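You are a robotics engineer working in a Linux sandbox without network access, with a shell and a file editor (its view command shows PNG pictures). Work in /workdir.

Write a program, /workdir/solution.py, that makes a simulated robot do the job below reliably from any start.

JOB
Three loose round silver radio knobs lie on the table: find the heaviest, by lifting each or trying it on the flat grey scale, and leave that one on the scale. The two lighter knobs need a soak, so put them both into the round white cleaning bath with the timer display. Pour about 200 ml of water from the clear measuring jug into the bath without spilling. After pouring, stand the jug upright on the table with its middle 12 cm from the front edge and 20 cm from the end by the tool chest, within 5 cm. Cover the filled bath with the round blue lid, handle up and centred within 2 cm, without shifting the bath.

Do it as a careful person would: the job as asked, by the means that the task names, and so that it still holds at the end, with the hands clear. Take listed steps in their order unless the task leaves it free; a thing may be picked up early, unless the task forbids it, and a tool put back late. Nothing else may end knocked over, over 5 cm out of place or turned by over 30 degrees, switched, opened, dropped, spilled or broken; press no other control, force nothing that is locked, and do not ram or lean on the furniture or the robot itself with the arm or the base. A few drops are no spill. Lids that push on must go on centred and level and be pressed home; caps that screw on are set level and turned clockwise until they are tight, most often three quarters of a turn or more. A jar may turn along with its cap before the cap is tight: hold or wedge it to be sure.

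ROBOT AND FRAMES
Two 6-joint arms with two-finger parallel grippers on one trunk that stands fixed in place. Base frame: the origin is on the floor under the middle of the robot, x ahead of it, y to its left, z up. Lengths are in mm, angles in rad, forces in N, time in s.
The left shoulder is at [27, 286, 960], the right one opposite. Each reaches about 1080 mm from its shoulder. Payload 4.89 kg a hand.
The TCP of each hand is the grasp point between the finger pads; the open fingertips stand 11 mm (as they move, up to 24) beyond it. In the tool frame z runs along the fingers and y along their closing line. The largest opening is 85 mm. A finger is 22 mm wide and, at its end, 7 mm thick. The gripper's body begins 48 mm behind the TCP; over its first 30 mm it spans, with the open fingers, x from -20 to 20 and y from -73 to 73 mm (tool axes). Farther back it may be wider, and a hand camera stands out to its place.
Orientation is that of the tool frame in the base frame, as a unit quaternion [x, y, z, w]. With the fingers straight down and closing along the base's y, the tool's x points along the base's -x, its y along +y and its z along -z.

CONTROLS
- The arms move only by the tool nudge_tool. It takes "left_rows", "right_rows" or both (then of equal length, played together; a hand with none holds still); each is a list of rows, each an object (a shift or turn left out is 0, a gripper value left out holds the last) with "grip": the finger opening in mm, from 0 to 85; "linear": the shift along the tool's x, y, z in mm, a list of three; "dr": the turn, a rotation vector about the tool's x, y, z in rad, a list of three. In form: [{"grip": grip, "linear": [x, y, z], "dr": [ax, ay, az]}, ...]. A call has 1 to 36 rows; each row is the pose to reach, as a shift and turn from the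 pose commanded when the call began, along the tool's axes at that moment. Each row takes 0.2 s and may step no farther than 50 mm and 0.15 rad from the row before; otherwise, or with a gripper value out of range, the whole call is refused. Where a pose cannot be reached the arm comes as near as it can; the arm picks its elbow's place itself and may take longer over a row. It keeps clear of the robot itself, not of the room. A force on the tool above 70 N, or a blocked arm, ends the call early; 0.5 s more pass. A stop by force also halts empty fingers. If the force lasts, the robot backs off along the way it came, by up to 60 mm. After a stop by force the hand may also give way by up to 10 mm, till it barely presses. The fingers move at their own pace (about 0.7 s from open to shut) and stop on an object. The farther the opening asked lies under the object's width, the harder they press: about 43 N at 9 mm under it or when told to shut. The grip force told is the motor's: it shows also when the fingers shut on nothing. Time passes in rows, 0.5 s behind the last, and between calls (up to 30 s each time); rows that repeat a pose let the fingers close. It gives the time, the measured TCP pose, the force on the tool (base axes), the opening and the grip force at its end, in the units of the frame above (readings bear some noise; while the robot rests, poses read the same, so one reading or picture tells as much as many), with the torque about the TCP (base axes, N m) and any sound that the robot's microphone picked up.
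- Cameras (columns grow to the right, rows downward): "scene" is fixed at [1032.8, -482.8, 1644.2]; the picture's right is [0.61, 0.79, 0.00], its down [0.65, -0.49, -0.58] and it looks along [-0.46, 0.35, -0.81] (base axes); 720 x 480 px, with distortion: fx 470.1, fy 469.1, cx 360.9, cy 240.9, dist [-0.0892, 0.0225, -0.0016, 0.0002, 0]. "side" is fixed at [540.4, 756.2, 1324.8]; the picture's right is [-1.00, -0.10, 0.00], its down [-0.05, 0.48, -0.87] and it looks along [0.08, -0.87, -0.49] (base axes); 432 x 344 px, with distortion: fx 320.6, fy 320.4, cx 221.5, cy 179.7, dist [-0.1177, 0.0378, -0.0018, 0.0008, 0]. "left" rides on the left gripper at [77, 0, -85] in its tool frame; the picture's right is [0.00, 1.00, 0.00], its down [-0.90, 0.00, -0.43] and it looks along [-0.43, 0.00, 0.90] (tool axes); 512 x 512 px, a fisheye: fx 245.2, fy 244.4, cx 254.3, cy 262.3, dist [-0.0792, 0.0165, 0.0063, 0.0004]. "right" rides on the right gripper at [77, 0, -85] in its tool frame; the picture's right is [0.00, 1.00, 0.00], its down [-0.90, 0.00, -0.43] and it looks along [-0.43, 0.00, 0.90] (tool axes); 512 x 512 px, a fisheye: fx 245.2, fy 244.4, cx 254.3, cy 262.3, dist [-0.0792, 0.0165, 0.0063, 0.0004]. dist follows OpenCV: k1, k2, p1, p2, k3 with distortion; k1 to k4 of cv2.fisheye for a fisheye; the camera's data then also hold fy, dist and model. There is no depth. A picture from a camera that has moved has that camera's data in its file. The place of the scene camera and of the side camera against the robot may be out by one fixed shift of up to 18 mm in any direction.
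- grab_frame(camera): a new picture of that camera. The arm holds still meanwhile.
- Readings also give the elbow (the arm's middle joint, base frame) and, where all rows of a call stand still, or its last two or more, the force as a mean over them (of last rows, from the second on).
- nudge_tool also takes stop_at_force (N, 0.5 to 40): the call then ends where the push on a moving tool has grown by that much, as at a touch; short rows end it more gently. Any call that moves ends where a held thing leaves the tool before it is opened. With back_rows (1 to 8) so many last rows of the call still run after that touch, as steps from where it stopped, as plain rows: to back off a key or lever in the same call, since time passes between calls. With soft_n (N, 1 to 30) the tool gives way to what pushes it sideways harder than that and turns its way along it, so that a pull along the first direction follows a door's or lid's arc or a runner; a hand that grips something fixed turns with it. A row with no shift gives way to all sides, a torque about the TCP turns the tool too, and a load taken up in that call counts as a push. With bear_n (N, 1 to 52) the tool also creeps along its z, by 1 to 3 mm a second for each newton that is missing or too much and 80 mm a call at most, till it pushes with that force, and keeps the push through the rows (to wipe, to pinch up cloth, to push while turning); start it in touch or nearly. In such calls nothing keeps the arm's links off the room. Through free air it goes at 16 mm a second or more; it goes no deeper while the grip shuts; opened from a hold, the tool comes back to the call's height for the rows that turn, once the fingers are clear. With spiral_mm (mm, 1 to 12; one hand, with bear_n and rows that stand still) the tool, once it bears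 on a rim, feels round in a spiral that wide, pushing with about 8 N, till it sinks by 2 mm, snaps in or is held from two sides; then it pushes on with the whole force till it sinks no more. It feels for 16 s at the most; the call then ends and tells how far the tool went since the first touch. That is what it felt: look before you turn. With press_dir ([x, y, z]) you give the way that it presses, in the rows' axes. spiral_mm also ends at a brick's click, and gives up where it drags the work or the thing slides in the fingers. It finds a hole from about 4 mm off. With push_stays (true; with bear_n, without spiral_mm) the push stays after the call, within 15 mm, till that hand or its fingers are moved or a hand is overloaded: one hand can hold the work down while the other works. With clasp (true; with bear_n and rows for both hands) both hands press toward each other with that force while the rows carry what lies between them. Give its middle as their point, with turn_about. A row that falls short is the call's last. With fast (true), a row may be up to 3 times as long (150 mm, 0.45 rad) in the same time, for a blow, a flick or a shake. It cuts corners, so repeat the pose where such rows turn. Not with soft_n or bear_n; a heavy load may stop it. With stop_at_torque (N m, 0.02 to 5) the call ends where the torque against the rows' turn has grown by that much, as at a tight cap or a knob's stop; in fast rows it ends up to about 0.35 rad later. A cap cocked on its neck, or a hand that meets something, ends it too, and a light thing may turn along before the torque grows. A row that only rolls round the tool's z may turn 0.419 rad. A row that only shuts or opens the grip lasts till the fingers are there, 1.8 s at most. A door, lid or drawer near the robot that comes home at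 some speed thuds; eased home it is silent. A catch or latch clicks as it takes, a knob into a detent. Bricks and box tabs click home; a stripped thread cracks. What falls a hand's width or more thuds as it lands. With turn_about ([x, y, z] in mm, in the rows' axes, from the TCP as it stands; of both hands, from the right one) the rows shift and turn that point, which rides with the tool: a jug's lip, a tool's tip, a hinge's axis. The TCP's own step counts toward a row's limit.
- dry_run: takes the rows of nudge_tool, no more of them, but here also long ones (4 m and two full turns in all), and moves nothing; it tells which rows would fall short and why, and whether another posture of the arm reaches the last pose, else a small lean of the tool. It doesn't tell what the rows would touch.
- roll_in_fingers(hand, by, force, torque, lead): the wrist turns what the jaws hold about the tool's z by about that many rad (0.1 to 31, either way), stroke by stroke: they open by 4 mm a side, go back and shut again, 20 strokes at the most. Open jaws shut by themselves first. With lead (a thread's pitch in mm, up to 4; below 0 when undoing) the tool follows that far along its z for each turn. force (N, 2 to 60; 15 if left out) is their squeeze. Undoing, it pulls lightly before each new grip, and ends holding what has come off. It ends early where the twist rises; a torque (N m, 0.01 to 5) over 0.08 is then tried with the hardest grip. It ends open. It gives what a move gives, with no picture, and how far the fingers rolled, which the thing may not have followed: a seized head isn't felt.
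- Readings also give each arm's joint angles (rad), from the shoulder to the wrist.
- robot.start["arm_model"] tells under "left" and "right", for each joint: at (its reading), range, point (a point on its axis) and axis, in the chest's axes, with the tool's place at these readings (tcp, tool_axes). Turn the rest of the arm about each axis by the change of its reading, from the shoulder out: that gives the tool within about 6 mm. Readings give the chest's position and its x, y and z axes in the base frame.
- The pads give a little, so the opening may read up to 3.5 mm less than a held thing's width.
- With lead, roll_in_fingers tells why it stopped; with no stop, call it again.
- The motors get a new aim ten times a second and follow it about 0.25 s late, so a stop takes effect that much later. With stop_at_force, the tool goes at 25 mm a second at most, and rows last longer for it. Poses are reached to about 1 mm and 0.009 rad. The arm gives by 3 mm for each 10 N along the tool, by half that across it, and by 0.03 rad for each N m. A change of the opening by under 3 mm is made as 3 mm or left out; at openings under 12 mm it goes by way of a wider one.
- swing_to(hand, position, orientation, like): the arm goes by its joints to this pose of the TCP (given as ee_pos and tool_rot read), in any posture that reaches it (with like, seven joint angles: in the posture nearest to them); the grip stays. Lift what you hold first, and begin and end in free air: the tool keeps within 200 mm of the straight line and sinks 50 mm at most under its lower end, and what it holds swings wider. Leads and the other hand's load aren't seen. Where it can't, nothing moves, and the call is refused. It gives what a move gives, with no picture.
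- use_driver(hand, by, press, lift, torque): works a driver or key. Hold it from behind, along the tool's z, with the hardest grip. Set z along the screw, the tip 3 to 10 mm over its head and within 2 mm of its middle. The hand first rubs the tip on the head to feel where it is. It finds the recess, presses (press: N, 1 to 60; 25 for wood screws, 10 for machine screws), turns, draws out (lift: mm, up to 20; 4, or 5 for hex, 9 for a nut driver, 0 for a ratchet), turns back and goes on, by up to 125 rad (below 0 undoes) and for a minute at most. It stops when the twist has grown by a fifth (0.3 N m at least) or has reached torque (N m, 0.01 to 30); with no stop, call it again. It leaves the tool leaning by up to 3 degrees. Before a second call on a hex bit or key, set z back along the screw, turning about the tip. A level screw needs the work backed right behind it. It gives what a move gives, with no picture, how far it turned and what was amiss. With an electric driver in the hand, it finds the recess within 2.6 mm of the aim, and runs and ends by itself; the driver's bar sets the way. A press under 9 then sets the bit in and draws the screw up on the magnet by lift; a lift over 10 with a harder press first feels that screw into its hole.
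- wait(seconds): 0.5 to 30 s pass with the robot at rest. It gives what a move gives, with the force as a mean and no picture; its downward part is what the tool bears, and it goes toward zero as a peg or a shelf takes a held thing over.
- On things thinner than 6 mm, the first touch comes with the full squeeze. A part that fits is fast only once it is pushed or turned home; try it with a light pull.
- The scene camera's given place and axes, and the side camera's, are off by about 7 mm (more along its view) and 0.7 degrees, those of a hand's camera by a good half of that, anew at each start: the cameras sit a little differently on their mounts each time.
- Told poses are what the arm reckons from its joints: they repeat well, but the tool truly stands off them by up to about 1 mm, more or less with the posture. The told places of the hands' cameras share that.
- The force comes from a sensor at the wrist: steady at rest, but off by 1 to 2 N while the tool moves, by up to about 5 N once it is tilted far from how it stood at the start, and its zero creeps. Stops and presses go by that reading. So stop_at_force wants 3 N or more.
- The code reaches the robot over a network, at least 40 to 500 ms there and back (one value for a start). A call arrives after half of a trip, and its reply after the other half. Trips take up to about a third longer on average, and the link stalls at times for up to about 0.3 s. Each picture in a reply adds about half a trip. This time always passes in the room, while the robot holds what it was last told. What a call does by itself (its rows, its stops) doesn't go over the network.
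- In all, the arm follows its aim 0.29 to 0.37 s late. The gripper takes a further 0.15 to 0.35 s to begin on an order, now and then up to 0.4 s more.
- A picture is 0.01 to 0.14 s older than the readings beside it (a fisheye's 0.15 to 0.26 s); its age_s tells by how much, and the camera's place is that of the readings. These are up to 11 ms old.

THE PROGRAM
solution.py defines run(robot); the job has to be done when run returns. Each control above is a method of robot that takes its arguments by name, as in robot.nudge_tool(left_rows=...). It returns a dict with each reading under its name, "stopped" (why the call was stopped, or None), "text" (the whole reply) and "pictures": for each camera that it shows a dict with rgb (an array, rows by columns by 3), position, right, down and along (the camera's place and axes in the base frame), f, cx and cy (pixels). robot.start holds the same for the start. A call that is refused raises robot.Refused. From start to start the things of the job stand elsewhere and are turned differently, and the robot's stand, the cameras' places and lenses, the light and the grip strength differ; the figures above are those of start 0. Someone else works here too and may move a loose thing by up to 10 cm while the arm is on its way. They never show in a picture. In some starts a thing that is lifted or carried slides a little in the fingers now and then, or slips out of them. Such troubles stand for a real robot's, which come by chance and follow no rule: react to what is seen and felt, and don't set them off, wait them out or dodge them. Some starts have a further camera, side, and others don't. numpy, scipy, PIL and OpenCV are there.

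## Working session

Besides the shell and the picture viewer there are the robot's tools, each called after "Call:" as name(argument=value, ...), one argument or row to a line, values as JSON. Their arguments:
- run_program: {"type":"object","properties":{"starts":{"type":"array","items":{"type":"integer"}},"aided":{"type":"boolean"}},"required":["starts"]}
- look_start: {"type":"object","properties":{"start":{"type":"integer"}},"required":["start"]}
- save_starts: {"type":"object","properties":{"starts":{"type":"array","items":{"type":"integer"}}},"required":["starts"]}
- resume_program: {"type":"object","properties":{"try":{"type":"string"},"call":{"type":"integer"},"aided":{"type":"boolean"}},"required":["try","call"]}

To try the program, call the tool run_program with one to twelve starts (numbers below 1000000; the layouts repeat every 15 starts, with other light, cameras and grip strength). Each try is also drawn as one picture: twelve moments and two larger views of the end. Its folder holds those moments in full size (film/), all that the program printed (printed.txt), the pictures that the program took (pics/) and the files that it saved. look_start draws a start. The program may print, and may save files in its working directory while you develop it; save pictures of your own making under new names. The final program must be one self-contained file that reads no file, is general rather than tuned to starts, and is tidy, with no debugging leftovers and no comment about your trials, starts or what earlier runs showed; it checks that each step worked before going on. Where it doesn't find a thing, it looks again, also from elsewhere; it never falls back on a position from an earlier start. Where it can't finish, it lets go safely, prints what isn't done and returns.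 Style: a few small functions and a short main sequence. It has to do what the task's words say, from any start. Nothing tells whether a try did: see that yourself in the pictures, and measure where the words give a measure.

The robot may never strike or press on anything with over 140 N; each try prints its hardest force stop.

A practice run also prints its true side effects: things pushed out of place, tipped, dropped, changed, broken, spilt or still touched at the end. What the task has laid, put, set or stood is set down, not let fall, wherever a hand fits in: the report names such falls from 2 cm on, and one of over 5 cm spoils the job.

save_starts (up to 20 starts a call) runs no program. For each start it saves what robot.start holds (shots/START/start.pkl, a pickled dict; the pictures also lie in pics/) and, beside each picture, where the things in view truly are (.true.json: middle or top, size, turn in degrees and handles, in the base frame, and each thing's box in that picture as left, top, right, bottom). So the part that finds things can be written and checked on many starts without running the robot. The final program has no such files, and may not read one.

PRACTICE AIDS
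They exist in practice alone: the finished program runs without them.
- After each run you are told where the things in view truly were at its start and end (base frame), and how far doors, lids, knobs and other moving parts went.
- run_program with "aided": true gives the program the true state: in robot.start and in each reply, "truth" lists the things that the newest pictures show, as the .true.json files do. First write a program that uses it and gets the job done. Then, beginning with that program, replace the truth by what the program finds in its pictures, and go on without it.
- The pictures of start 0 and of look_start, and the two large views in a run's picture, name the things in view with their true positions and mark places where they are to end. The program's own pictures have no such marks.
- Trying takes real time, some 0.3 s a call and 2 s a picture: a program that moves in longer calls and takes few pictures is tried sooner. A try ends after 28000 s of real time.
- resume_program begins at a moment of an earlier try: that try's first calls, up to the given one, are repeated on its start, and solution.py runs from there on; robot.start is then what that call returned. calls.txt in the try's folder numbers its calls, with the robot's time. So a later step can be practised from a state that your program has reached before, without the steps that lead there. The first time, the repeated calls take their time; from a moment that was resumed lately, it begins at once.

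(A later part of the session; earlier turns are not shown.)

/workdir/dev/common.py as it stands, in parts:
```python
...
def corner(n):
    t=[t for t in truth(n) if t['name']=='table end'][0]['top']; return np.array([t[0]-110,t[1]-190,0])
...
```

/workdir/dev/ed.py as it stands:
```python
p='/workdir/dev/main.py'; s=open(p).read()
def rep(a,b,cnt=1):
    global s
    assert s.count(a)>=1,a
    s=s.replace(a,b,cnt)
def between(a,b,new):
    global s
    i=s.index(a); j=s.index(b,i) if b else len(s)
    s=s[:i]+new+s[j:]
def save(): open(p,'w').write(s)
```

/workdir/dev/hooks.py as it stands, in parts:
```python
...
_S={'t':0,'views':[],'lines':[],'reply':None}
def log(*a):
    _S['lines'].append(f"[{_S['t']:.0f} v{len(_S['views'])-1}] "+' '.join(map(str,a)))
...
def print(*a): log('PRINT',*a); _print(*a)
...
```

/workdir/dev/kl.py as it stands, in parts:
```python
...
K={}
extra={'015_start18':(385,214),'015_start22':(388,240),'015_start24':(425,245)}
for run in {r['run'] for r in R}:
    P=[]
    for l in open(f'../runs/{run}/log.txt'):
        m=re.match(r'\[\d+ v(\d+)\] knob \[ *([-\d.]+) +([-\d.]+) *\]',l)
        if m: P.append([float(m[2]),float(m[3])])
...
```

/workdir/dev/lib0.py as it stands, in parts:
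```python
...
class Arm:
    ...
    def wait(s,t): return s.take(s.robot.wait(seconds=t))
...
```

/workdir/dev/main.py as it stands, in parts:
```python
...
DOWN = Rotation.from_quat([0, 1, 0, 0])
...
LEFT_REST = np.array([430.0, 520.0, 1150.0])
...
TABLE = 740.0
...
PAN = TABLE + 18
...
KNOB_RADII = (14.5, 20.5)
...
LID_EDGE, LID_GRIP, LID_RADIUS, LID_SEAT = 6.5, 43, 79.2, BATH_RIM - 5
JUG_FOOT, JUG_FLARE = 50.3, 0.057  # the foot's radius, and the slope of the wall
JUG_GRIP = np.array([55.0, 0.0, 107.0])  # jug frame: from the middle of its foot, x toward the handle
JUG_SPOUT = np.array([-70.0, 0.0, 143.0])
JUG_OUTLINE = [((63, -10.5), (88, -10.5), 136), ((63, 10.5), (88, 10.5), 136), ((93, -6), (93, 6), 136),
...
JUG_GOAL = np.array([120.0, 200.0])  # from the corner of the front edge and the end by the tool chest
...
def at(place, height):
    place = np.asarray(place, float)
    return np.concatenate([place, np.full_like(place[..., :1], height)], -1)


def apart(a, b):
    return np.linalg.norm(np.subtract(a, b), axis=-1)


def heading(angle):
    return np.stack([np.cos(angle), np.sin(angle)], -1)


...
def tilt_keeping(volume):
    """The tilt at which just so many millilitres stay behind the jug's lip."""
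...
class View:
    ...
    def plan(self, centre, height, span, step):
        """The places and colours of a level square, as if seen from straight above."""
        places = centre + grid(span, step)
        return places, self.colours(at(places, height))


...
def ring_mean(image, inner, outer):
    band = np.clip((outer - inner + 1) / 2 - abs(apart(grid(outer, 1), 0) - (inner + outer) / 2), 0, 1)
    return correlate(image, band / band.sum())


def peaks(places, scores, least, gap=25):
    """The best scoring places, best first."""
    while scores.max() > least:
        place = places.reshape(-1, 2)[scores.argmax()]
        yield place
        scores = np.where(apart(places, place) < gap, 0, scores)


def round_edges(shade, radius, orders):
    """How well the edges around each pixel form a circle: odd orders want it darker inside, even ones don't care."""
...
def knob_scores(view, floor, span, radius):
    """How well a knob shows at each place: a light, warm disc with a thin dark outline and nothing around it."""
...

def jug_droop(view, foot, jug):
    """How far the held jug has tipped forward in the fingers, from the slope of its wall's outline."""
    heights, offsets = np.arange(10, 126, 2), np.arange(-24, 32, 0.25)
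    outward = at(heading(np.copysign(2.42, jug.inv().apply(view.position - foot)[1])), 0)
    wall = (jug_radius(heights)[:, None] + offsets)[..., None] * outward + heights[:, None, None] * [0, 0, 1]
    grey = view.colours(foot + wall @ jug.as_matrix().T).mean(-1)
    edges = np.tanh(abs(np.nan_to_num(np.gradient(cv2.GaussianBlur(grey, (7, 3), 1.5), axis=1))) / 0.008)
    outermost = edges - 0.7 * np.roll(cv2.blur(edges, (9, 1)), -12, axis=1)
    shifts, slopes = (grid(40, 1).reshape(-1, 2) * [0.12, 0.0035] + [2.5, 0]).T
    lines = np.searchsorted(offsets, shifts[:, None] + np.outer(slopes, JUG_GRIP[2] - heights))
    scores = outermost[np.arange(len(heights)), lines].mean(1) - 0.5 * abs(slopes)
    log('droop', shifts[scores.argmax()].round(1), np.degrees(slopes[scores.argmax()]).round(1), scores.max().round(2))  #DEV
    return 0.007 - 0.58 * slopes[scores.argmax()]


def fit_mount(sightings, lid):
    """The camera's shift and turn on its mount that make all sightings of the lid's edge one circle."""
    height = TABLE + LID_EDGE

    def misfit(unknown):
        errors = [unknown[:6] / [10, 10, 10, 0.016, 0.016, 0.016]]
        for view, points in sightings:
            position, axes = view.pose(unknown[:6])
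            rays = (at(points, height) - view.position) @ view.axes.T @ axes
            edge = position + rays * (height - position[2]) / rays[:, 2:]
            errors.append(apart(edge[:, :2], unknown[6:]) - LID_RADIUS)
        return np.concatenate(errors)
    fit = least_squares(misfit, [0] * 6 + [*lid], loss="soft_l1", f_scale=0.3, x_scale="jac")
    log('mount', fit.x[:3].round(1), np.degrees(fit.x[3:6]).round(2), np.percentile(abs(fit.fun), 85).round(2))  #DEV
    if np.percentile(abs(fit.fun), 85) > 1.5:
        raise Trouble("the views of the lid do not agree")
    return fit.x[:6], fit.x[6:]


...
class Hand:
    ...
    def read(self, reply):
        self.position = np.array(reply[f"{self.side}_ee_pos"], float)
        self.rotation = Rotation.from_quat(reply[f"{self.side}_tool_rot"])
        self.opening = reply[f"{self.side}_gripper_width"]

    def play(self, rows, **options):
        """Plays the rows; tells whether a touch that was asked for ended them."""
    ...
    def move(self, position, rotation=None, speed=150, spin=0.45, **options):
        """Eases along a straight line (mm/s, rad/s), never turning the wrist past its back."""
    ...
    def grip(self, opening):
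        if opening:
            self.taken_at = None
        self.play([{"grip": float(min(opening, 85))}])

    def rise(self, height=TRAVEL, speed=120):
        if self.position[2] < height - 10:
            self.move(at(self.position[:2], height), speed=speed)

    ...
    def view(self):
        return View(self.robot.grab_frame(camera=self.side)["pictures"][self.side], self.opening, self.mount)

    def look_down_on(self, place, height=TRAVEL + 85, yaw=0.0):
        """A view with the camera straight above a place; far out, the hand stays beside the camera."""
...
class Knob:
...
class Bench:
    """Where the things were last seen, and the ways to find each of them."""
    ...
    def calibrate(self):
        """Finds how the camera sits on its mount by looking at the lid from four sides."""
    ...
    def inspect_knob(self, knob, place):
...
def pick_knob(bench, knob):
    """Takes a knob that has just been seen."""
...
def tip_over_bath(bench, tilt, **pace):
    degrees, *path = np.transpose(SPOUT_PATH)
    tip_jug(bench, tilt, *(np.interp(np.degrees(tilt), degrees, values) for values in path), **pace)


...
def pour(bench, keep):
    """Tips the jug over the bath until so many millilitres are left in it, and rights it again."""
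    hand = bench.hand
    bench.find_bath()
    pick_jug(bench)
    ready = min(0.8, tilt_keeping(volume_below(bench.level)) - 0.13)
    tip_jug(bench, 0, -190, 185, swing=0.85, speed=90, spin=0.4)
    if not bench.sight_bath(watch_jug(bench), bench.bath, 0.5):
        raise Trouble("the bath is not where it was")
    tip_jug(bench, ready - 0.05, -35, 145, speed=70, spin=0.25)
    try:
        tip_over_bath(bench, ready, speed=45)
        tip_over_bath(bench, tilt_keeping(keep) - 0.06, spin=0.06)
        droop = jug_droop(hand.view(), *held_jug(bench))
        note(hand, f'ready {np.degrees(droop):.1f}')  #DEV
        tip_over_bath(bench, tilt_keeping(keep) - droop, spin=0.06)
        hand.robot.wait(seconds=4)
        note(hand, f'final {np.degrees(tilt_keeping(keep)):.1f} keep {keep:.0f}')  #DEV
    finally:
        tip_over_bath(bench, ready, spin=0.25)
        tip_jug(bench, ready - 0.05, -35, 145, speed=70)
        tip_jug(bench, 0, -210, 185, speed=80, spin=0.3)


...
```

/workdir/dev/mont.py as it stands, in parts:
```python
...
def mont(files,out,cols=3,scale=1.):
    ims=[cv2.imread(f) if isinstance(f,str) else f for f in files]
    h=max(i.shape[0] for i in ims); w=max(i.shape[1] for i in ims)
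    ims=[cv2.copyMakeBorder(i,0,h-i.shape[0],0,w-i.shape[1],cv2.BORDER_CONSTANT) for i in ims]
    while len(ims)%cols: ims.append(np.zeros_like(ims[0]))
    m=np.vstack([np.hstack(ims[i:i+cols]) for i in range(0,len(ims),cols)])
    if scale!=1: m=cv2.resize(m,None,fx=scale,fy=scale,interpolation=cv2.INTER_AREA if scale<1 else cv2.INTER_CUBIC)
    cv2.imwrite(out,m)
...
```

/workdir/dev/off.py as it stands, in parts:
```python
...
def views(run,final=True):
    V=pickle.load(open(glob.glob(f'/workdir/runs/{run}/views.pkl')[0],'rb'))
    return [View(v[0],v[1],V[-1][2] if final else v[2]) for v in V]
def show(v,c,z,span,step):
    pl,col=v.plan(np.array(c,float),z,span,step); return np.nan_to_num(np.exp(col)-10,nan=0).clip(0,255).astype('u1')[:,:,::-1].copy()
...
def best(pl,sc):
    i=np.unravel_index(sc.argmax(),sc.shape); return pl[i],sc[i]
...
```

```bash
cd /workdir; sed -n '/weighs 14/,$p' runs/016_start18/log.txt | cut -c1-200 | sed -n '8,40p'; for r in runs/016_start{21,41,22}; do echo == $r; grep -h "slide\|watch\|droop\|final\|poured\|stood" $r/log.txt | sed 's/\[ *[0-9.]* *-[0-9. ]*\] tilt/tilt/; s/ f \[.*tq[^(]*(.water jug.,//' | cut -c1-130; done; cd dev; cat > t.py <<'E'
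from off import *
V=views('016_start18'); print(len(V))
ims=[]
for i,v in enumerate(V):
    if i>33 and apart(v.position[:2],(588,40))<150: print(i,v.position); ims.append(show(v,(588,40),TABLE+20,90,.5))
mont(ims[:10],'m.png',5,1)
E
python3 t.py
```

```text
[222 v37] knob [ 584.2 -219.5] 740.0 [0.65]
[225 v38] knob [651.1  -5.6] 740.0 [0.7]
[244 v38] STOP stopped in row 7 (right hand): the held thing left the tool; the commanded pose is now the [490.7, 144.5, 818.5] [-1.2, 0.6, -0.2]
[244 v38] PRINT weigh_knob: the held thing slipped out; trying again
[256 v41] suggest knob (150, 450) []
[260 v42] suggest knob (370, 500) []
[265 v43] suggest knob (330, 330) [[266.0, 460.0]]
[272 v45] suggest knob (130, 130) []
[277 v46] suggest knob (480, 200) []
[280 v47] suggest knob (300, 60) []
[280 v47] PRINT weigh_knob: the knob is nowhere to be seen; trying again
[291 v50] suggest knob (300, 60) []
[294 v51] suggest knob (480, 200) []
[300 v52] suggest knob (130, 130) []
[303 v53] suggest knob (330, 330) [[267.0, 459.0]]
[308 v55] suggest knob (150, 450) []
[313 v56] suggest knob (370, 500) []
[313 v56] PRINT weigh_knob: the knob is nowhere to be seen; trying again
[321 v58] suggest knob (370, 500) []
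[325 v59] suggest knob (330, 330) []
[328 v60] suggest knob (150, 450) []
[334 v61] suggest knob (480, 200) []
[337 v62] suggest knob (300, 60) []
[341 v63] suggest knob (130, 130) []
[341 v63] PRINT Stopped: the knob is nowhere to be seen. Not done: weigh the knobs, leave the heaviest on the scale, soak the lighter knobs, make room for the jug, pour the water, stand the jug, cover
[341 v63] end
== runs/016_start21
[433 v56] slide [41, 28, 8, 5, 3, 0, -4, -8, -10, -7, -9, -11, -13, -14]
[433 v56] watch 0 tilt 2.83 w 3.4 gf 22.8 [410.0, -304.0, 956.0], 2)]
[441 v57] slide [46, 42, 23, 1, 0, 7, 9, 7, 3, 1, 3, 9, 16, 18]
[441 v57] watch 0 tilt 3.08 w 3.4 gf 22.6 [640.0, -298.0, 975.0], 1)]
[457 v58] droop 6.1 -3.4 0.61
[464 v58] final 66.7 keep 180 tilt 61.8 w 3.4 gf 22.4 [890.0, -295.0, 940.0], 65)]
[485 v58] stood tilt 3.49 w 3.4 gf 22.4 [455.0, -218.0, 813.0], 0)]
[494 v59] PRINT 170 ml poured
[525 v66] slide [59, 62, 51, 22, 15, 13, 11, 8, 7, 6, 5, 4, 3, 4]
[525 v66] watch 4 tilt 3.33 w 3.4 gf 22.6 [457.0, -217.0, 955.0], 1)]
[529 v67] slide [31, 37, 32, 18, 12, 10, 5, 6, 7, 6, 5, 3, 3, 1]
[529 v67] watch 6 tilt 3.08 w 3.4 gf 22.5 [640.0, -323.0, 977.0], 1)]
[545 v68] droop 2.1 0.2 0.68
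[552 v68] final 67.6 keep 165 tilt 64.5 w 3.4 gf 22.9 [884.0, -295.0, 943.0], 68)]
[574 v68] stood tilt 3.7 w 3.4 gf 23.1 [455.0, -217.0, 813.0], 0)]
[584 v69] PRINT 213 ml poured
== runs/016_start41
[426 v59] slide [8, 12, 15, 12, 12, 14, 16, 26, 47, 52, 45, 26, 17, 16]
[426 v59] watch 36 tilt 3.45 w 3.5 gf 23.8 [410.0, -255.0, 924.0], 1)]
[467 v66] slide [43, 40, 24, 16, 15, 17, 16, 14, 11, 9, 11, 13, 12, 11]
[467 v66] watch 0 tilt 3.12 w 3.1 gf 22.6 [409.0, -258.0, 956.0], 2)]
[475 v67] slide [49, 47, 23, 11, 11, 12, 15, 16, 15, 15, 14, 10, 11, 15]
[475 v67] watch 2 tilt 3.19 w 3.1 gf 22.4 [682.0, -251.0, 974.0], 2)]
[489 v68] droop 3.5 -0.6 0.77
[496 v68] final 63.9 keep 231 tilt 60.45 w 3.1 gf 23.4 [931.0, -234.0, 941.0], 64)]
[518 v68] stood tilt 3.59 w 3.1 gf 23.2 [455.0, -170.0, 813.0], 0)]
[526 v69] PRINT 206 ml poured
== runs/016_start22
[436 v59] slide [47, 63, 65, 41, 21, 17, 16, 16, 17, 15, 7, -2, -3, 0]
[436 v59] watch 8 tilt 3.09 w 3.2 gf 22.6 [416.0, -247.0, 953.0], 2)]
[441 v60] slide [7, 34, 48, 51, 30, 26, 30, 28, 22, 17, 13, 13, 15, 13]
[441 v60] watch 10 tilt 3.32 w 3.2 gf 21.7 [709.0, -299.0, 975.0], 1)]
[456 v61] droop 3.0 -0.2 0.75
[463 v61] final 67.5 keep 166 tilt 64.57 w 3.2 gf 21.9 [956.0, -266.0, 944.0], 68)]
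[484 v61] stood tilt 4.05 w 3.2 gf 21.5 [455.0, -166.0, 813.0], 0)]
[492 v62] PRINT 202 ml poured
64
38 [ 651.07   -3.58 1009.5 ]
39 [ 651.76   -4.07 1011.02]
40 [ 491.78  147.11 1029.99]
41 [ 473.58   32.61 1110.19]
42 [ 692.45   84.62 1111.41]
43 [ 652.87  -86.18 1110.61]
44 [ 588.66   44.12 1010.52]
48 [ 652.57   -4.47 1011.01]
53 [ 652.87  -85.67 1110.09]
54 [ 591.56   42.22 1010.02]
55 [ 472.76   33.73 1110.41]
56 [ 693.25   83.01 1110.2 ]
57 [ 652.28   -3.37 1010.59]
58 [ 691.74   82.92 1110.62]
59 [ 652.88  -86.71 1110.3 ]
60 [ 473.26   33.75 1110.12]
```

View /workdir/dev/m.png

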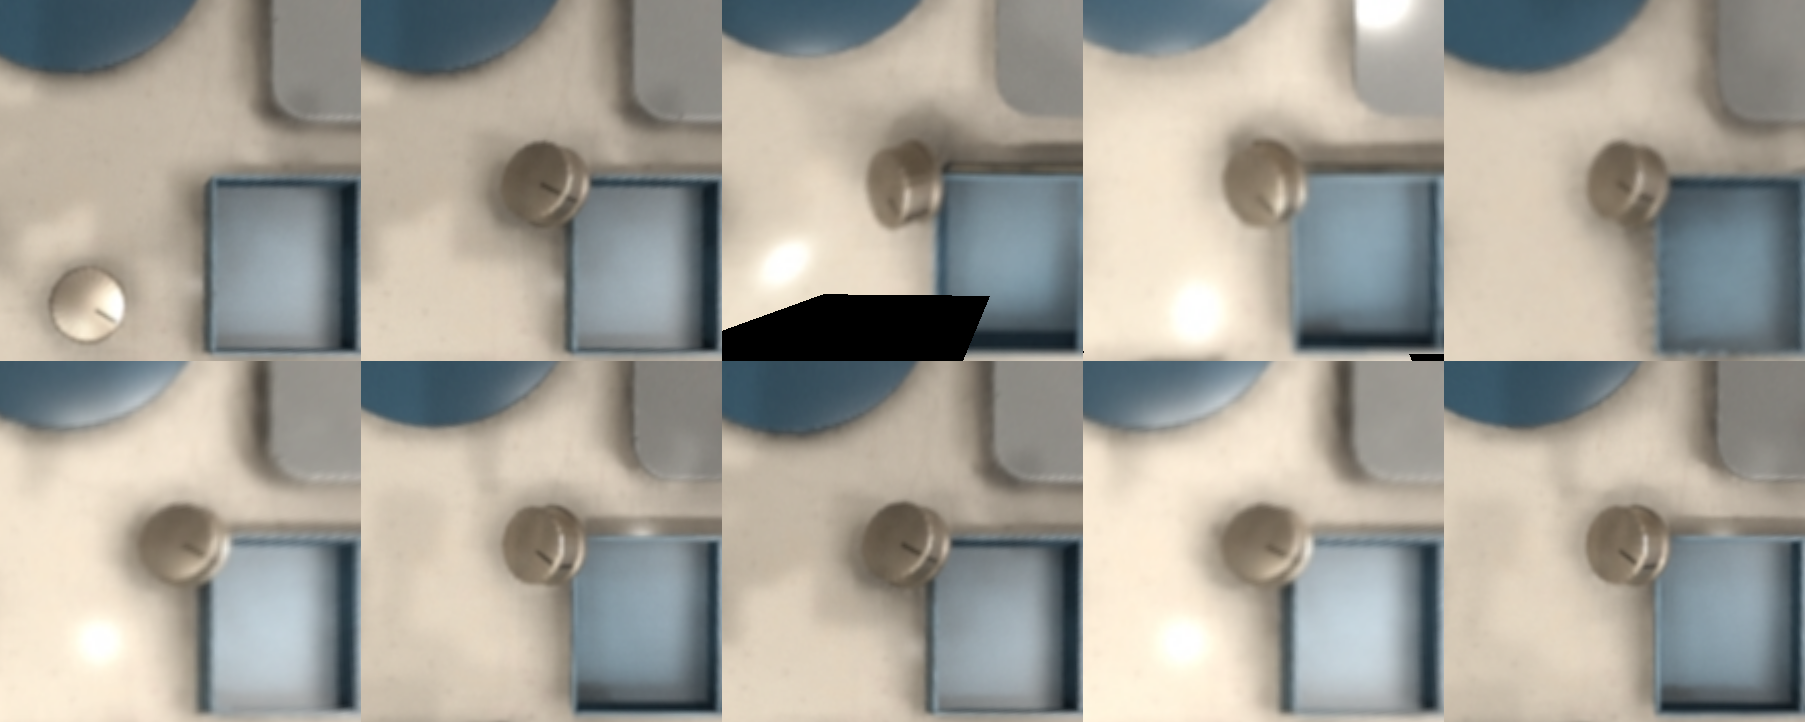

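```bash
cd /workdir/dev; cat > e.py <<'E'
from ed import *
between('def jug_droop','def fit_mount','')
between('''        tip_over_bath(bench, tilt_keeping(keep) - 0.06''','''        hand.robot.wait(seconds=4)''','''        tip_over_bath(bench, tilt_keeping(keep) - 0.06, spin=0.06)
        tip_over_bath(bench, tilt_keeping(keep) - JUG_SAG, spin=0.06)
''')
rep('''JUG_FOOT, JUG_FLARE = 50.3, 0.057  # the foot's radius, and the slope of the wall
''','''JUG_FOOT, JUG_FLARE = 50.3, 0.057  # the foot's radius, and the slope of the wall
JUG_SAG = 0.009  # how much farther than the hand the jug tips, as the pads give
''')
save()
E
python3 e.py; cat > x4.py <<'E'

def things(r):
    t=r['truth']; return t['things'] if isinstance(t,dict) else t
def get(r,name): return next((u for u in things(r) if name in u['name']),None)
def run(robot):
    hand=Hand(robot,'right'); Hand(robot,'left').move(LEFT_REST)
    bench=Bench(hand)
    b=get(robot.start,'ultra'); bench.bath=np.array(b['centre'][:2])+12*heading(np.radians(b['yaw']+90))
    bench.corner=np.array(get(robot.start,'table end')['top'][:2])+10-JUG_GOAL
    bench.lid=np.array(get(robot.start,'bath lid')['centre'][:2]); bench.calibrate()
    j=get(robot.start,'jug'); bench.handle=np.radians(j['yaw']); bench.jug=np.array(j['centre'][:2])-15*heading(bench.handle)
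    bench.display=bench.corner+[39,590]
    for u in things(robot.start):
        if 'pulled' in u['name']: bench.knobs.append(Knob(np.array(u['centre'][:2]),20.5 if 'tuning' in u['name'] else 14.5))
    big=bench.corner[0]<340
    knob=next(k for k in bench.knobs if (k.radius>18)==big)
    bench.inspect_knob(knob,knob.place)
    C=bench.corner
    for name,spot in (('traycorner',C+[266,462]),('scaleedge',C+[200,505]),('lidedge',bench.lid+[80,-10]),('traywall',C+[305,464]),('onlid',bench.lid+[48,20]),('board',C+[395,390]),('intray',C+[300,505]),('gap',C+[250,540])):
        try: pick_knob(bench,knob)
        except Trouble as t: log('PICKFAIL',t); hand.rise(); continue
        log('held',hand.opening,hand.position)
        try:
            hand.rise(TABLE+80); hand.move(at(spot,TABLE+80),DOWN); hand.move(at(spot,TABLE+55)); hand.grip(hand.opening+16)
        except Trouble as t: log(t)
        v=hand.look_down_on(spot,TABLE+270); r=robot.wait(seconds=.5); hand.play([{}])
        u=min((u for u in things(_S['reply']) if 'pulled' in u['name']),key=lambda u:apart(u['centre'][:2],spot))
        pl,sc=knob_scores(v,TABLE,130,knob.radius); p=np.array(u['centre'][:2])
        log('ODD',name,knob.radius,u['centre'],u.get('tilt'),sc[apart(pl,p)<8].max().round(2))
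        hand.look_down_on(spot+[50,-50],TABLE+270)
        knob.place,knob.view=p,v
E
cat main.py x4.py hooks.py > ../solution.py
```

```text
(no output)
```

Call:
run_program(
  starts=[3,0,27,38],
  aided=true,
)

```text
start 3: the program ran to its end; ended at 318 s after 141 calls; force stops 0; side effects: pulled tuning knob was let fall 2 cm into its place; picture: runs/017_start3/film.png
truly, at the start (base frame, mm): pulled tuning knob middle [648.0, -7.0, 749.0], turned 59.0 degrees; parts scale pan top [463.0, 170.0, 758.0], turned -90.0 degrees; pulled tone knob middle [612.0, -84.0, 749.0], turned -65.0 degrees; ultrasonic bath middle [791.0, -331.0, 800.0], turned -20.0 degrees; pulled tone knob middle [579.0, -224.0, 749.0], turned 38.0 degrees; water jug middle [364.0, -272.0, 812.0], turned -88.0 degrees; table end top [430.0, -230.0, 740.0], turned -90.0 degrees; bath lid middle [447.0, -18.0, 756.0], turned -82.0 degrees; sponge middle [570.0, -320.0, 756.0]; parts scale tare button middle [359.0, 115.0, 759.0], slid to -0.0 (shut 0.0, open 2.0); parts scale middle [445.0, 170.0, 749.0], turned -90.0 degrees
truly, at the end (base frame, mm): pulled tuning knob middle [621.0, 92.0, 751.0], turned 174.0 degrees; parts scale pan top [463.0, 170.0, 758.0], turned -90.0 degrees; pulled tone knob middle [612.0, -84.0, 749.0], turned -65.0 degrees; ultrasonic bath middle [791.0, -331.0, 800.0], turned -20.0 degrees; pulled tone knob middle [579.0, -224.0, 749.0], turned 38.0 degrees; water jug middle [364.0, -272.0, 812.0], turned -88.0 degrees; table end top [430.0, -230.0, 740.0], turned -90.0 degrees; bath lid middle [447.0, -18.0, 756.0], turned -82.0 degrees; sorting tray middle [628.0, 165.0, 750.0], turned -90.0 degrees; tuner circuit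 board middle [730.0, -25.0, 749.0], turned -82.0 degrees; parts scale middle [445.0, 170.0, 749.0], turned -90.0 degrees; soldering iron rest middle [840.0, 70.0, 766.0], turned -10.0 degrees; soldering iron middle [859.0, 66.0, 780.0], turned -10.0 degrees; parts scale tare button middle [359.0, 115.0, 759.0], slid to -0.0 (shut 0.0, open 2.0); zip bag middle [814.0, 308.0, 742.0], its own corners [[737.0, 228.0, 744.0], [898.0, 236.0, 745.0], [890.0, 386.0, 743.0], [730.0, 377.0, 745.0]], 100% lying open; three pulley bracket middle [605.0, 412.0, 753.0], turned -90.0 degrees
truly, parts that move: parts scale tare button slides from 0 (shut) to 2 (open) mm: -0 at the start, -0 to -0 on the way, -0 at the end; dial cord pulley turns from 0 (shut) to 360 (open) degrees: 0 at the start, 0 to 0 on the way, 0 at the end; bath start button slides from 0 (shut) to 2 (open) mm: -0 at the start, -0 to -0 on the way, -0 at the end; soldering station heat knob turns from 0 (shut) to 270 (open) degrees: 0 at the start, 0 to 0 on the way, 0 at the end; soldering station power button slides from 0 (shut) to 2 (open) mm: -0 at the start, -0 to -0 on the way, -0 at the end

start 0: the program ran to its end; ended at 360 s after 150 calls; force stops 0; side effects: none; picture: runs/017_start0/film.png
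truly, at the start (base frame, mm): pulled tuning knob middle [671.0, 38.0, 749.0], turned -180.0 degrees; parts scale pan top [513.0, 220.0, 758.0], turned -90.0 degrees; pulled tone knob middle [620.0, -46.0, 749.0], turned 174.0 degrees; ultrasonic bath middle [892.0, -140.0, 800.0], turned -180.0 degrees; pulled tone knob middle [603.0, -150.0, 749.0], turned 22.0 degrees; water jug middle [469.0, -279.0, 812.0], turned -87.0 degrees; table end top [480.0, -180.0, 740.0], turned -90.0 degrees; bath lid middle [478.0, 31.0, 756.0], turned -94.0 degrees; parts scale middle [495.0, 220.0, 749.0], turned -90.0 degrees; parts scale tare button middle [409.0, 165.0, 759.0], slid to -0.0 (shut 0.0, open 2.0); sorting tray middle [678.0, 215.0, 750.0], turned -90.0 degrees; sponge middle [620.0, -270.0, 756.0]
truly, at the end (base frame, mm): pulled tuning knob middle [671.0, 38.0, 750.0], turned 180.0 degrees; parts scale pan top [513.0, 220.0, 758.0], turned -90.0 degrees; pulled tone knob middle [584.0, 172.0, 767.0], turned -167.0 degrees; ultrasonic bath middle [892.0, -140.0, 800.0], turned -180.0 degrees; pulled tone knob middle [603.0, -150.0, 749.0], turned 22.0 degrees; water jug middle [469.0, -279.0, 812.0], turned -87.0 degrees; table end top [480.0, -180.0, 740.0], turned -90.0 degrees; bath lid middle [553.0, -7.0, 756.0], turned -95.0 degrees; sorting tray middle [678.0, 215.0, 750.0], turned -90.0 degrees; parts scale middle [495.0, 220.0, 749.0], turned -90.0 degrees; parts scale tare button middle [409.0, 165.0, 759.0], slid to -0.0 (shut 0.0, open 2.0); tuner circuit board middle [776.0, 24.0, 749.0], turned -82.0 degrees; soldering iron rest middle [890.0, 120.0, 766.0], turned -10.0 degrees; three pulley bracket middle [655.0, 462.0, 753.0], turned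 -90.0 degrees; bagged pot washer middle [822.0, 378.0, 741.0], turned -90.0 degrees; soldering iron middle [909.0, 116.0, 780.0], turned -10.0 degrees
truly, parts that move: parts scale tare button slides from 0 (shut) to 2 (open) mm: -0 at the start, -0 to -0 on the way, -0 at the end; bath start button slides from 0 (shut) to 2 (open) mm: -0 at the start, -0 to -0 on the way, -0 at the end; soldering station heat knob turns from 0 (shut) to 270 (open) degrees: 0 at the start, 0 to 0 on the way, 0 at the end; soldering station power button slides from 0 (shut) to 2 (open) mm: -0 at the start, -0 to -0 on the way, -0 at the end; dial cord pulley turns from 0 (shut) to 360 (open) degrees: 0 at the start, 0 to 0 on the way, 0 at the end

start 27: the program ran to its end; ended at 237 s after 120 calls; force stops 0; side effects: none; picture: runs/017_start27/film.png
truly, at the start (base frame, mm): pulled tuning knob middle [629.0, 19.0, 749.0], turned -168.0 degrees; parts scale pan top [463.0, 220.0, 758.0], turned -90.0 degrees; pulled tone knob middle [625.0, -80.0, 749.0], turned -78.0 degrees; ultrasonic bath middle [813.0, -162.0, 800.0], turned -23.0 degrees; pulled tone knob middle [608.0, -145.0, 749.0], turned -66.0 degrees; water jug middle [393.0, -218.0, 812.0], turned 74.0 degrees; table end top [430.0, -180.0, 740.0], turned -90.0 degrees; bath lid middle [430.0, 20.0, 756.0], turned -90.0 degrees; parts scale tare button middle [359.0, 165.0, 759.0], slid to -0.0 (shut 0.0, open 2.0); parts scale middle [445.0, 220.0, 749.0], turned -90.0 degrees; sponge middle [570.0, -270.0, 756.0]
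truly, at the end (base frame, mm): pulled tuning knob middle [458.0, 38.0, 759.0], turned -39.0 degrees; parts scale pan top [463.0, 220.0, 758.0], turned -90.0 degrees; pulled tone knob middle [625.0, -80.0, 749.0], turned -78.0 degrees; ultrasonic bath middle [813.0, -162.0, 800.0], turned -23.0 degrees; pulled tone knob middle [608.0, -145.0, 749.0], turned -66.0 degrees; water jug middle [393.0, -218.0, 812.0], turned 74.0 degrees; table end top [430.0, -180.0, 740.0], turned -90.0 degrees; bath lid middle [430.0, 20.0, 756.0], turned -90.0 degrees; parts scale tare button middle [359.0, 165.0, 759.0], slid to -0.0 (shut 0.0, open 2.0); parts scale middle [445.0, 220.0, 749.0], turned -90.0 degrees; sorting tray middle [628.0, 216.0, 750.0], turned -90.0 degrees; tuner circuit board middle [730.0, 25.0, 749.0], turned -82.0 degrees; sponge middle [570.0, -270.0, 756.0]; soldering iron rest middle [840.0, 120.0, 766.0], turned -10.0 degrees; three pulley bracket middle [605.0, 462.0, 753.0], turned -90.0 degrees; dial cord pulley middle [606.0, 467.0, 747.0], turned to -0.0 degrees (shut 0.0, open 360.0)
truly, parts that move: parts scale tare button slides from 0 (shut) to 2 (open) mm: -0 at the start, -0 to -0 on the way, -0 at the end; dial cord pulley turns from 0 (shut) to 360 (open) degrees: 0 at the start, 0 to 0 on the way, -0 at the end; bath start button slides from 0 (shut) to 2 (open) mm: -0 at the start, -0 to -0 on the way, -0 at the end; soldering station power button slides from 0 (shut) to 2 (open) mm: -0 at the start, -0 to -0 on the way, -0 at the end; soldering station heat knob turns from 0 (shut) to 270 (open) degrees: 0 at the start, 0 to 0 on the way, 0 at the end

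start 38: the program ran to its end; ended at 182 s after 69 calls; force stops 0; side effects: none; picture: runs/017_start38/film.png
truly, at the start (base frame, mm): pulled tuning knob middle [689.0, 30.0, 749.0], turned -39.0 degrees; parts scale pan top [513.0, 220.0, 758.0], turned -90.0 degrees; pulled tone knob middle [784.0, -103.0, 749.0], turned 178.0 degrees; ultrasonic bath middle [849.0, -273.0, 800.0], turned -116.0 degrees; pulled tone knob middle [605.0, -156.0, 749.0], turned -94.0 degrees; water jug middle [460.0, -255.0, 812.0], turned -90.0 degrees; table end top [480.0, -180.0, 740.0], turned -90.0 degrees; bath lid middle [480.0, 20.0, 756.0], turned -90.0 degrees; sponge middle [620.0, -270.0, 756.0]; parts scale tare button middle [409.0, 165.0, 759.0], slid to -0.0 (shut 0.0, open 2.0)
truly, at the end (base frame, mm): pulled tuning knob middle [689.0, 30.0, 749.0], turned -39.0 degrees; parts scale pan top [513.0, 220.0, 758.0], turned -90.0 degrees; pulled tone knob middle [725.0, -136.0, 749.0], turned -180.0 degrees; ultrasonic bath middle [849.0, -273.0, 800.0], turned -116.0 degrees; pulled tone knob middle [605.0, -156.0, 749.0], turned -94.0 degrees; water jug middle [460.0, -255.0, 812.0], turned -90.0 degrees; table end top [480.0, -180.0, 740.0], turned -90.0 degrees; bath lid middle [480.0, 20.0, 756.0], turned -90.0 degrees; tuner circuit board middle [780.0, 25.0, 749.0], turned -82.0 degrees; bath start button middle [750.0, -264.0, 774.0], slid to -0.0 (shut 0.0, open 2.0); sponge middle [620.0, -270.0, 756.0]; soldering iron middle [909.0, 117.0, 780.0], turned -10.0 degrees; soldering station heat knob middle [1037.0, -28.0, 777.0], turned to 0.0 degrees (shut 0.0, open 270.0); soldering iron rest middle [890.0, 120.0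, 766.0], turned -10.0 degrees; soldering station middle [1104.0, -10.0, 791.0], turned -90.0 degrees; sorting tray middle [678.0, 215.0, 750.0], turned -90.0 degrees
truly, parts that move: parts scale tare button slides from 0 (shut) to 2 (open) mm: -0 at the start, -0 to -0 on the way, -0 at the end; bath start button slides from 0 (shut) to 2 (open) mm: -0 at the start, -0 to -0 on the way, -0 at the end; dial cord pulley turns from 0 (shut) to 360 (open) degrees: 0 at the start, 0 to 0 on the way, 0 at the end; soldering station heat knob turns from 0 (shut) to 270 (open) degrees: 0 at the start, 0 to 0 on the way, 0 at the end; soldering station power button slides from 0 (shut) to 2 (open) mm: -0 at the start, -0 to -0 on the way, -0 at the end
```

```bash
cd /workdir; for r in runs/017_*; do echo == $r; grep -v "] lid\|] knob\|mount" $r/log.txt | sed 's/stopped in row.*asked; the//' | cut -c1-120; done; cd dev; cat > odd.py <<'E'
from off import *
ODD=[]
for run in sorted(glob.glob('../runs/017_*')):
    V=views(run[8:])
    for l in open(run+'/log.txt'):
        m=re.match(r'\[\d+ v(\d+)\] ODD (\w+) ([\d.]+) (\[.*\])',l)
        if m: i=int(m[1]); ODD.append((m[2],float(m[3]),np.array(ast.literal_eval(m[4])),V[i],V[i+1],V[5]))
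V=views('016_start18'); ODD.append(('lean',20.5,np.array([588,40,760.]),V[44],V[39],V[38]))
if __name__=='__main__': mont([show(o[3],o[2][:2],TABLE+14,45,.5) for o in ODD],'m.png',8,1)
E
python3 odd.py
```

```text
== runs/017_start0
[48 v5] held 28.4 [622.  -46.  765.3]
[65 v6] ODD traycorner 14.5 [631.0, 45.0, 749.0] 180 0.39
[84 v7] held 28.4 [630.8  44.9 765.7]
[100 v8] ODD scaleedge 14.5 [570.0, 112.0, 754.0] 94 0.6
[116 v9] STOP   [570.4, 111.5, 779.8] [0.2, -0.2, 0.9]
[119 v9] held 19.2 [570.5 111.7 784. ]
[121 v9] STOP stopped in row 3 (right hand): the held thing left the tool; the commanded pose is now the [569.9, 111.4, 
[121 v9] the held thing slipped out
[131 v10] ODD lidedge 14.5 [571.0, 109.0, 754.0] 94 0.5
[153 v11] held 28.4 [571.  109.  765.5]
[172 v12] ODD traywall 14.5 [671.0, 72.0, 750.0] 180 0.34
[204 v13] held 28.9 [671.1  71.9 765.1]
[224 v14] ODD onlid 14.5 [526.0, 50.0, 759.0] 180 0.14
[240 v15] STOP   [527.2, 50.0, 771.8] [0.4, 0.1, 0.9]
[243 v15] held 28.9 [527.2  50.  776. ]
[264 v16] ODD board 14.5 [762.0, 19.0, 767.0] 170 0.07
[288 v17] STOP   [761.5, 18.9, 777.3] [-0.1, -0.1, 1.5]
[292 v17] held 28.4 [761.6  19.1 781.9]
[315 v18] ODD intray 14.5 [670.0, 138.0, 751.0] 180 0.18
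[336 v19] STOP   [670.1, 138.4, 775.9] [0.5, -0.3, 1.9]
[339 v19] held 28.9 [669.8 138.4 780.3]
[342 v19] STOP stopped in row 4 (right hand): the held thing left the tool; the commanded pose is now the [620.7, 170.4,
[342 v19] the held thing slipped out
[357 v20] ODD gap 14.5 [584.0, 172.0, 767.0] 180 0.26
[359 v21] end
== runs/017_start27
[43 v5] held 40.0 [630.4  19.1 764.1]
[57 v6] ODD traycorner 20.5 [585.0, 77.0, 759.0] 96 0.23
[74 v7] held 40.0 [584.9  76.6 765.6]
[89 v8] ODD scaleedge 20.5 [518.0, 95.0, 749.0] 180 0.36
[104 v9] STOP   [518.5, 95.3, 771.1] [-0.2, 0.0, 1.1]
[107 v9] held 40.4 [518.1  95.3 775.3]
[120 v10] ODD lidedge 20.5 [524.0, 10.0, 755.0] 161 0.21
[137 v11] held 40.4 [523.8   9.5 764.9]
[151 v12] ODD traywall 20.5 [609.0, 85.0, 759.0] 96 0.19
[170 v13] held 39.6 [609.5  85.5 765.4]
[187 v14] ODD onlid 20.5 [458.0, 38.0, 759.0] 180 0.18
[199 v15] STOP  [458.5, 38.8, 791.5] [0.2, -0.2, 1.1]
[204 v15] PICKFAIL the fingers shut to 0 mm
[215 v15] STOP  [458.2, 39.3, 791.6] [0.3, -0.3, 1.5]
[219 v15] PICKFAIL the fingers shut to 0 mm
[230 v15] STOP  [457.4, 38.1, 791.7] [0.0, 0.6, 1.3]
[235 v15] PICKFAIL the fingers shut to 0 mm
[237 v15] end
== runs/017_start3
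[50 v5] held 40.0 [648.5  -6.6 765.2]
[66 v6] ODD traycorner 20.5 [586.0, 20.0, 759.0] 96 0.27
[87 v7] held 38.9 [585.8  19.9 766. ]
[105 v8] ODD scaleedge 20.5 [519.0, 50.0, 749.0] 180 0.19
[125 v9] held 40.3 [519.3  50.1 765.6]
[143 v10] ODD lidedge 20.5 [560.0, -30.0, 759.0] 96 0.38
[162 v11] held 40.3 [560.1 -29.9 765.2]
[179 v12] ODD traywall 20.5 [619.0, 22.0, 759.0] 96 0.24
[200 v13] held 41.5 [619.   22.  765.4]
[219 v14] ODD onlid 20.5 [547.0, 14.0, 749.0] 0 0.6
[239 v15] held 40.0 [547.3  14.1 765.3]
[256 v16] ODD board 20.5 [714.0, -30.0, 767.0] 4 0.24
[272 v17] STOP   [713.9, -29.3, 777.9] [-0.2, -0.3, 1.5]
[276 v17] held 40.3 [714.3 -29.7 781.7]
[293 v18] ODD intray 20.5 [618.0, 85.0, 751.0] 0 0.34
[309 v19] STOP   [618.0, 86.0, 780.0] [0.6, -0.2, 2.4]
[315 v19] PICKFAIL the fingers shut to 0 mm
[317 v19] end
== runs/017_start38
[49 v5] PICKFAIL the fingers shut to 0 mm
[67 v5] PICKFAIL the fingers shut to 0 mm
[86 v5] PICKFAIL the fingers shut to 0 mm
[105 v5] PICKFAIL the fingers shut to 0 mm
[123 v5] PICKFAIL the fingers shut to 0 mm
[142 v5] PICKFAIL the fingers shut to 0 mm
[160 v5] PICKFAIL the fingers shut to 0 mm
[179 v5] PICKFAIL the fingers shut to 0 mm
[182 v5] end
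```

View /workdir/dev/m.png

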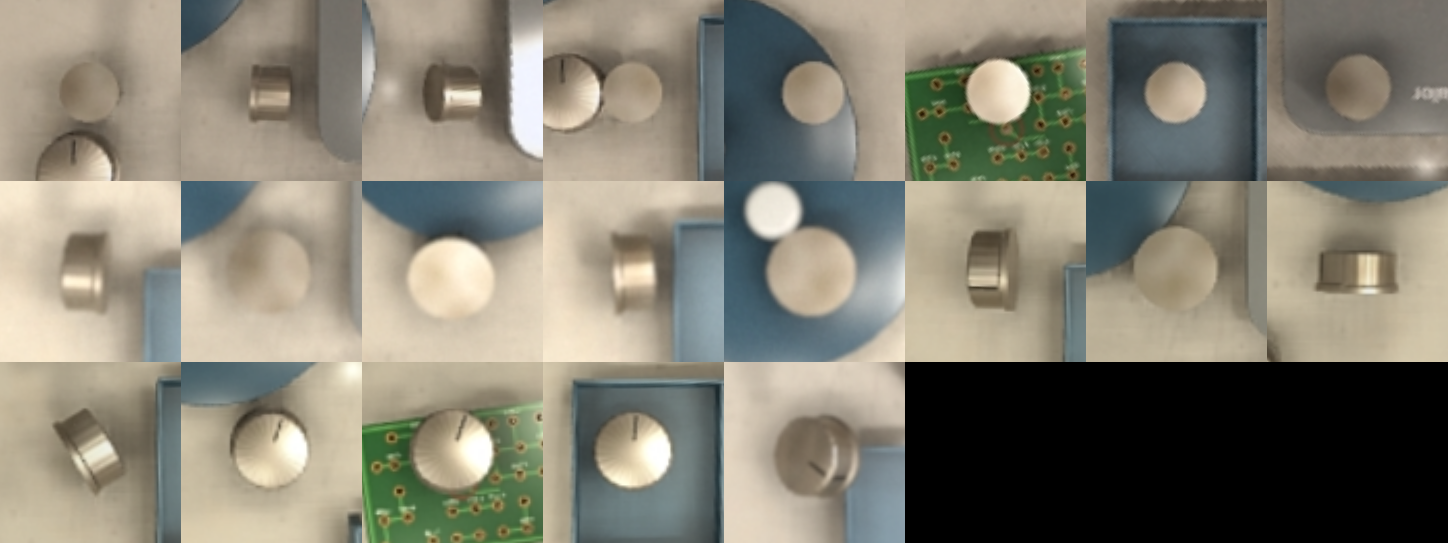

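```bash
cd /workdir/dev; cat > lump.py <<'E'
from odd import *
def parts(view, floor, span, radius):
    places, colours = view.plan(view.position[:2], floor + 16, span, 1)
    colours = cv2.GaussianBlur(colours, (5, 5), 0.8)
    grey, cool = colours.mean(-1), colours @ [-2, 1, 1]
    edges = np.nan_to_num(np.tanh((np.hypot(*np.gradient(grey)) / 0.04) ** 2), nan=0.5)
    busy = ring_mean(edges, 0, radius+1) - ring_mean(edges, radius + 6, radius + 14)
    disc = np.max([round_edges(grey, r, (2, 4)) for r in (radius,)],0)
    warm = round_edges(cool, radius, (1, 3))
    foreign = ring_mean(~(cool < np.nanpercentile(cool, 25) + 0.1), 0, radius - 3)
    return places, np.array([busy, disc, warm, foreign])
if __name__=='__main__':
  for name,r,p,v,v2,ref in ODD:
    o=f'{name:11}{r}'
    for u in (v,v2):
        pl,F=parts(u,PAN if name=='gap' else TABLE,130,r); m=apart(pl,p[:2])<7; sc=F[:3].max(0)-F[3]
        if m.any():
            q=best(pl,np.where(apart(pl,p[:2])<16,sc,-1))[0]
            o+=f'  {F[:3,m].max(1)} {F[3,m].min():.2f} = {sc[m].max():.2f} err {apart(q,p[:2]):.0f}'
    print(o)
E
python3 lump.py
```

```text
traycorner 14.5  [0.06 0.43 0.29] -0.00 = 0.43 err 1  [0.07 0.4  0.25] -0.00 = 0.40 err 1
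scaleedge  14.5  [0.51 0.25 0.26] -0.00 = 0.51 err 5  [0.45 0.34 0.34] -0.00 = 0.45 err 11
lidedge    14.5  [0.48 0.29 0.31] 0.06 = 0.40 err 5
traywall   14.5  [0.02 0.42 0.22] -0.00 = 0.42 err 1  [0.01 0.41 0.18] -0.00 = 0.41 err 1
onlid      14.5  [0.11 0.53 0.52] -0.00 = 0.53 err 1  [0.18 0.46 0.43] -0.00 = 0.46 err 2
board      14.5  [-0.19  0.39  0.12] 0.00 = 0.34 err 2  [-0.07  0.45  0.1 ] 0.27 = -0.14 err 12
intray     14.5  [0.25 0.7  0.7 ] 0.00 = 0.70 err 1  [0.28 0.68 0.57] -0.00 = 0.68 err 0
gap        14.5  [0.16 0.52 0.71] 0.00 = 0.71 err 1  [0.12 0.7  0.5 ] 0.00 = 0.70 err 1
traycorner 20.5  [0.48 0.18 0.2 ] -0.00 = 0.48 err 1  [0.28 0.33 0.23] -0.00 = 0.33 err 9
scaleedge  20.5  [-0.    0.29  0.39] -0.00 = 0.39 err 2  [-0.03  0.4   0.29] -0.00 = 0.40 err 0
lidedge    20.5  [0.13 0.56 0.25] 0.04 = 0.50 err 4  [0.22 0.37 0.29] -0.00 = 0.37 err 3
traywall   20.5  [0.4  0.2  0.21] -0.00 = 0.39 err 1  [0.42 0.35 0.28] 0.07 = 0.29 err 11
onlid      20.5  [0.01 0.38 0.43] 0.00 = 0.43 err 4  [-0.11  0.41  0.41] -0.00 = 0.41 err 1
traycorner 20.5  [0.49 0.24 0.18] -0.00 = 0.49 err 3  [0.47 0.34 0.17] -0.00 = 0.47 err 8
scaleedge  20.5  [0.04 0.47 0.36] -0.00 = 0.47 err 1  [-0.04  0.53  0.28] -0.00 = 0.53 err 2
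lidedge    20.5  [0.49 0.28 0.15] 0.00 = 0.47 err 1  [0.45 0.16 0.19] -0.00 = 0.45 err 2
traywall   20.5  [0.49 0.25 0.15] 0.08 = 0.40 err 4  [0.38 0.38 0.22] 0.13 = 0.24 err 10
onlid      20.5  [0.5  0.37 0.25] 0.05 = 0.36 err 9  [0.46 0.42 0.26] 0.15 = 0.28 err 10
board      20.5  [0.15 0.52 0.3 ] 0.12 = 0.35 err 2  [0.19 0.4  0.32] 0.14 = 0.16 err 8
intray     20.5  [0.34 0.34 0.77] 0.17 = 0.55 err 0  [0.39 0.28 0.68] 0.18 = 0.44 err 1
lean       20.5  [0.35 0.45 0.55] -0.00 = 0.55 err 2  [0.2  0.41 0.47] -0.00 = 0.47 err 2
```

```bash
cd /workdir/dev; cat > t.py <<'E'
from lump import *
N=[]
for run in ('016_start18','016_start22','016_start25','015_start24','016_start41'):
    K=[[float(m[1]),float(m[2])] for m in re.finditer(r'\] knob \[ *([-\d.]+) +([-\d.]+) *\]',open(f'../runs/{run}/log.txt').read())]+[[588,40],[425,245]]
    seen=set(); c=tc(int(run.split('t')[-1]))
    for i,v in enumerate(views(run,False)[:50]):
        key=tuple((v.position/30).round())
        if i<7 or v.position[2]<1000 or key in seen or v.opening<60: continue
        seen.add(key)
        for r in KNOB_RADII:
            pl,F=parts(v,TABLE,170,r); sc=F[:3].max(0)-F[3]
            for p in peaks(pl,sc,.28):
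                if apart(K,p).min()>25 and min(p-c)>5: N.append((sc[apart(pl,p)<.1][0],F[:3,apart(pl,p)<.1].argmax(),r,(p-c).round(),show(v,p,TABLE+16,47,1)))
N.sort(key=lambda n:-n[0]); print(len(N))
U=[]
for n in N:
    if sum(apart(n[3],u[3])<25 for u in U)<1: U.append(n)
for n in U: cv2.putText(n[4],f'{n[0]:.2f} {n[1]} {n[2]:.0f}',(1,10),0,.36,(0,0,255),1); cv2.putText(n[4],f'{n[3][0]:.0f},{n[3][1]:.0f}',(1,90),0,.36,(0,0,255),1)
mont([n[4] for n in U[:64]],'m.png',16,1)
E
python3 t.py
```

```text
297
```

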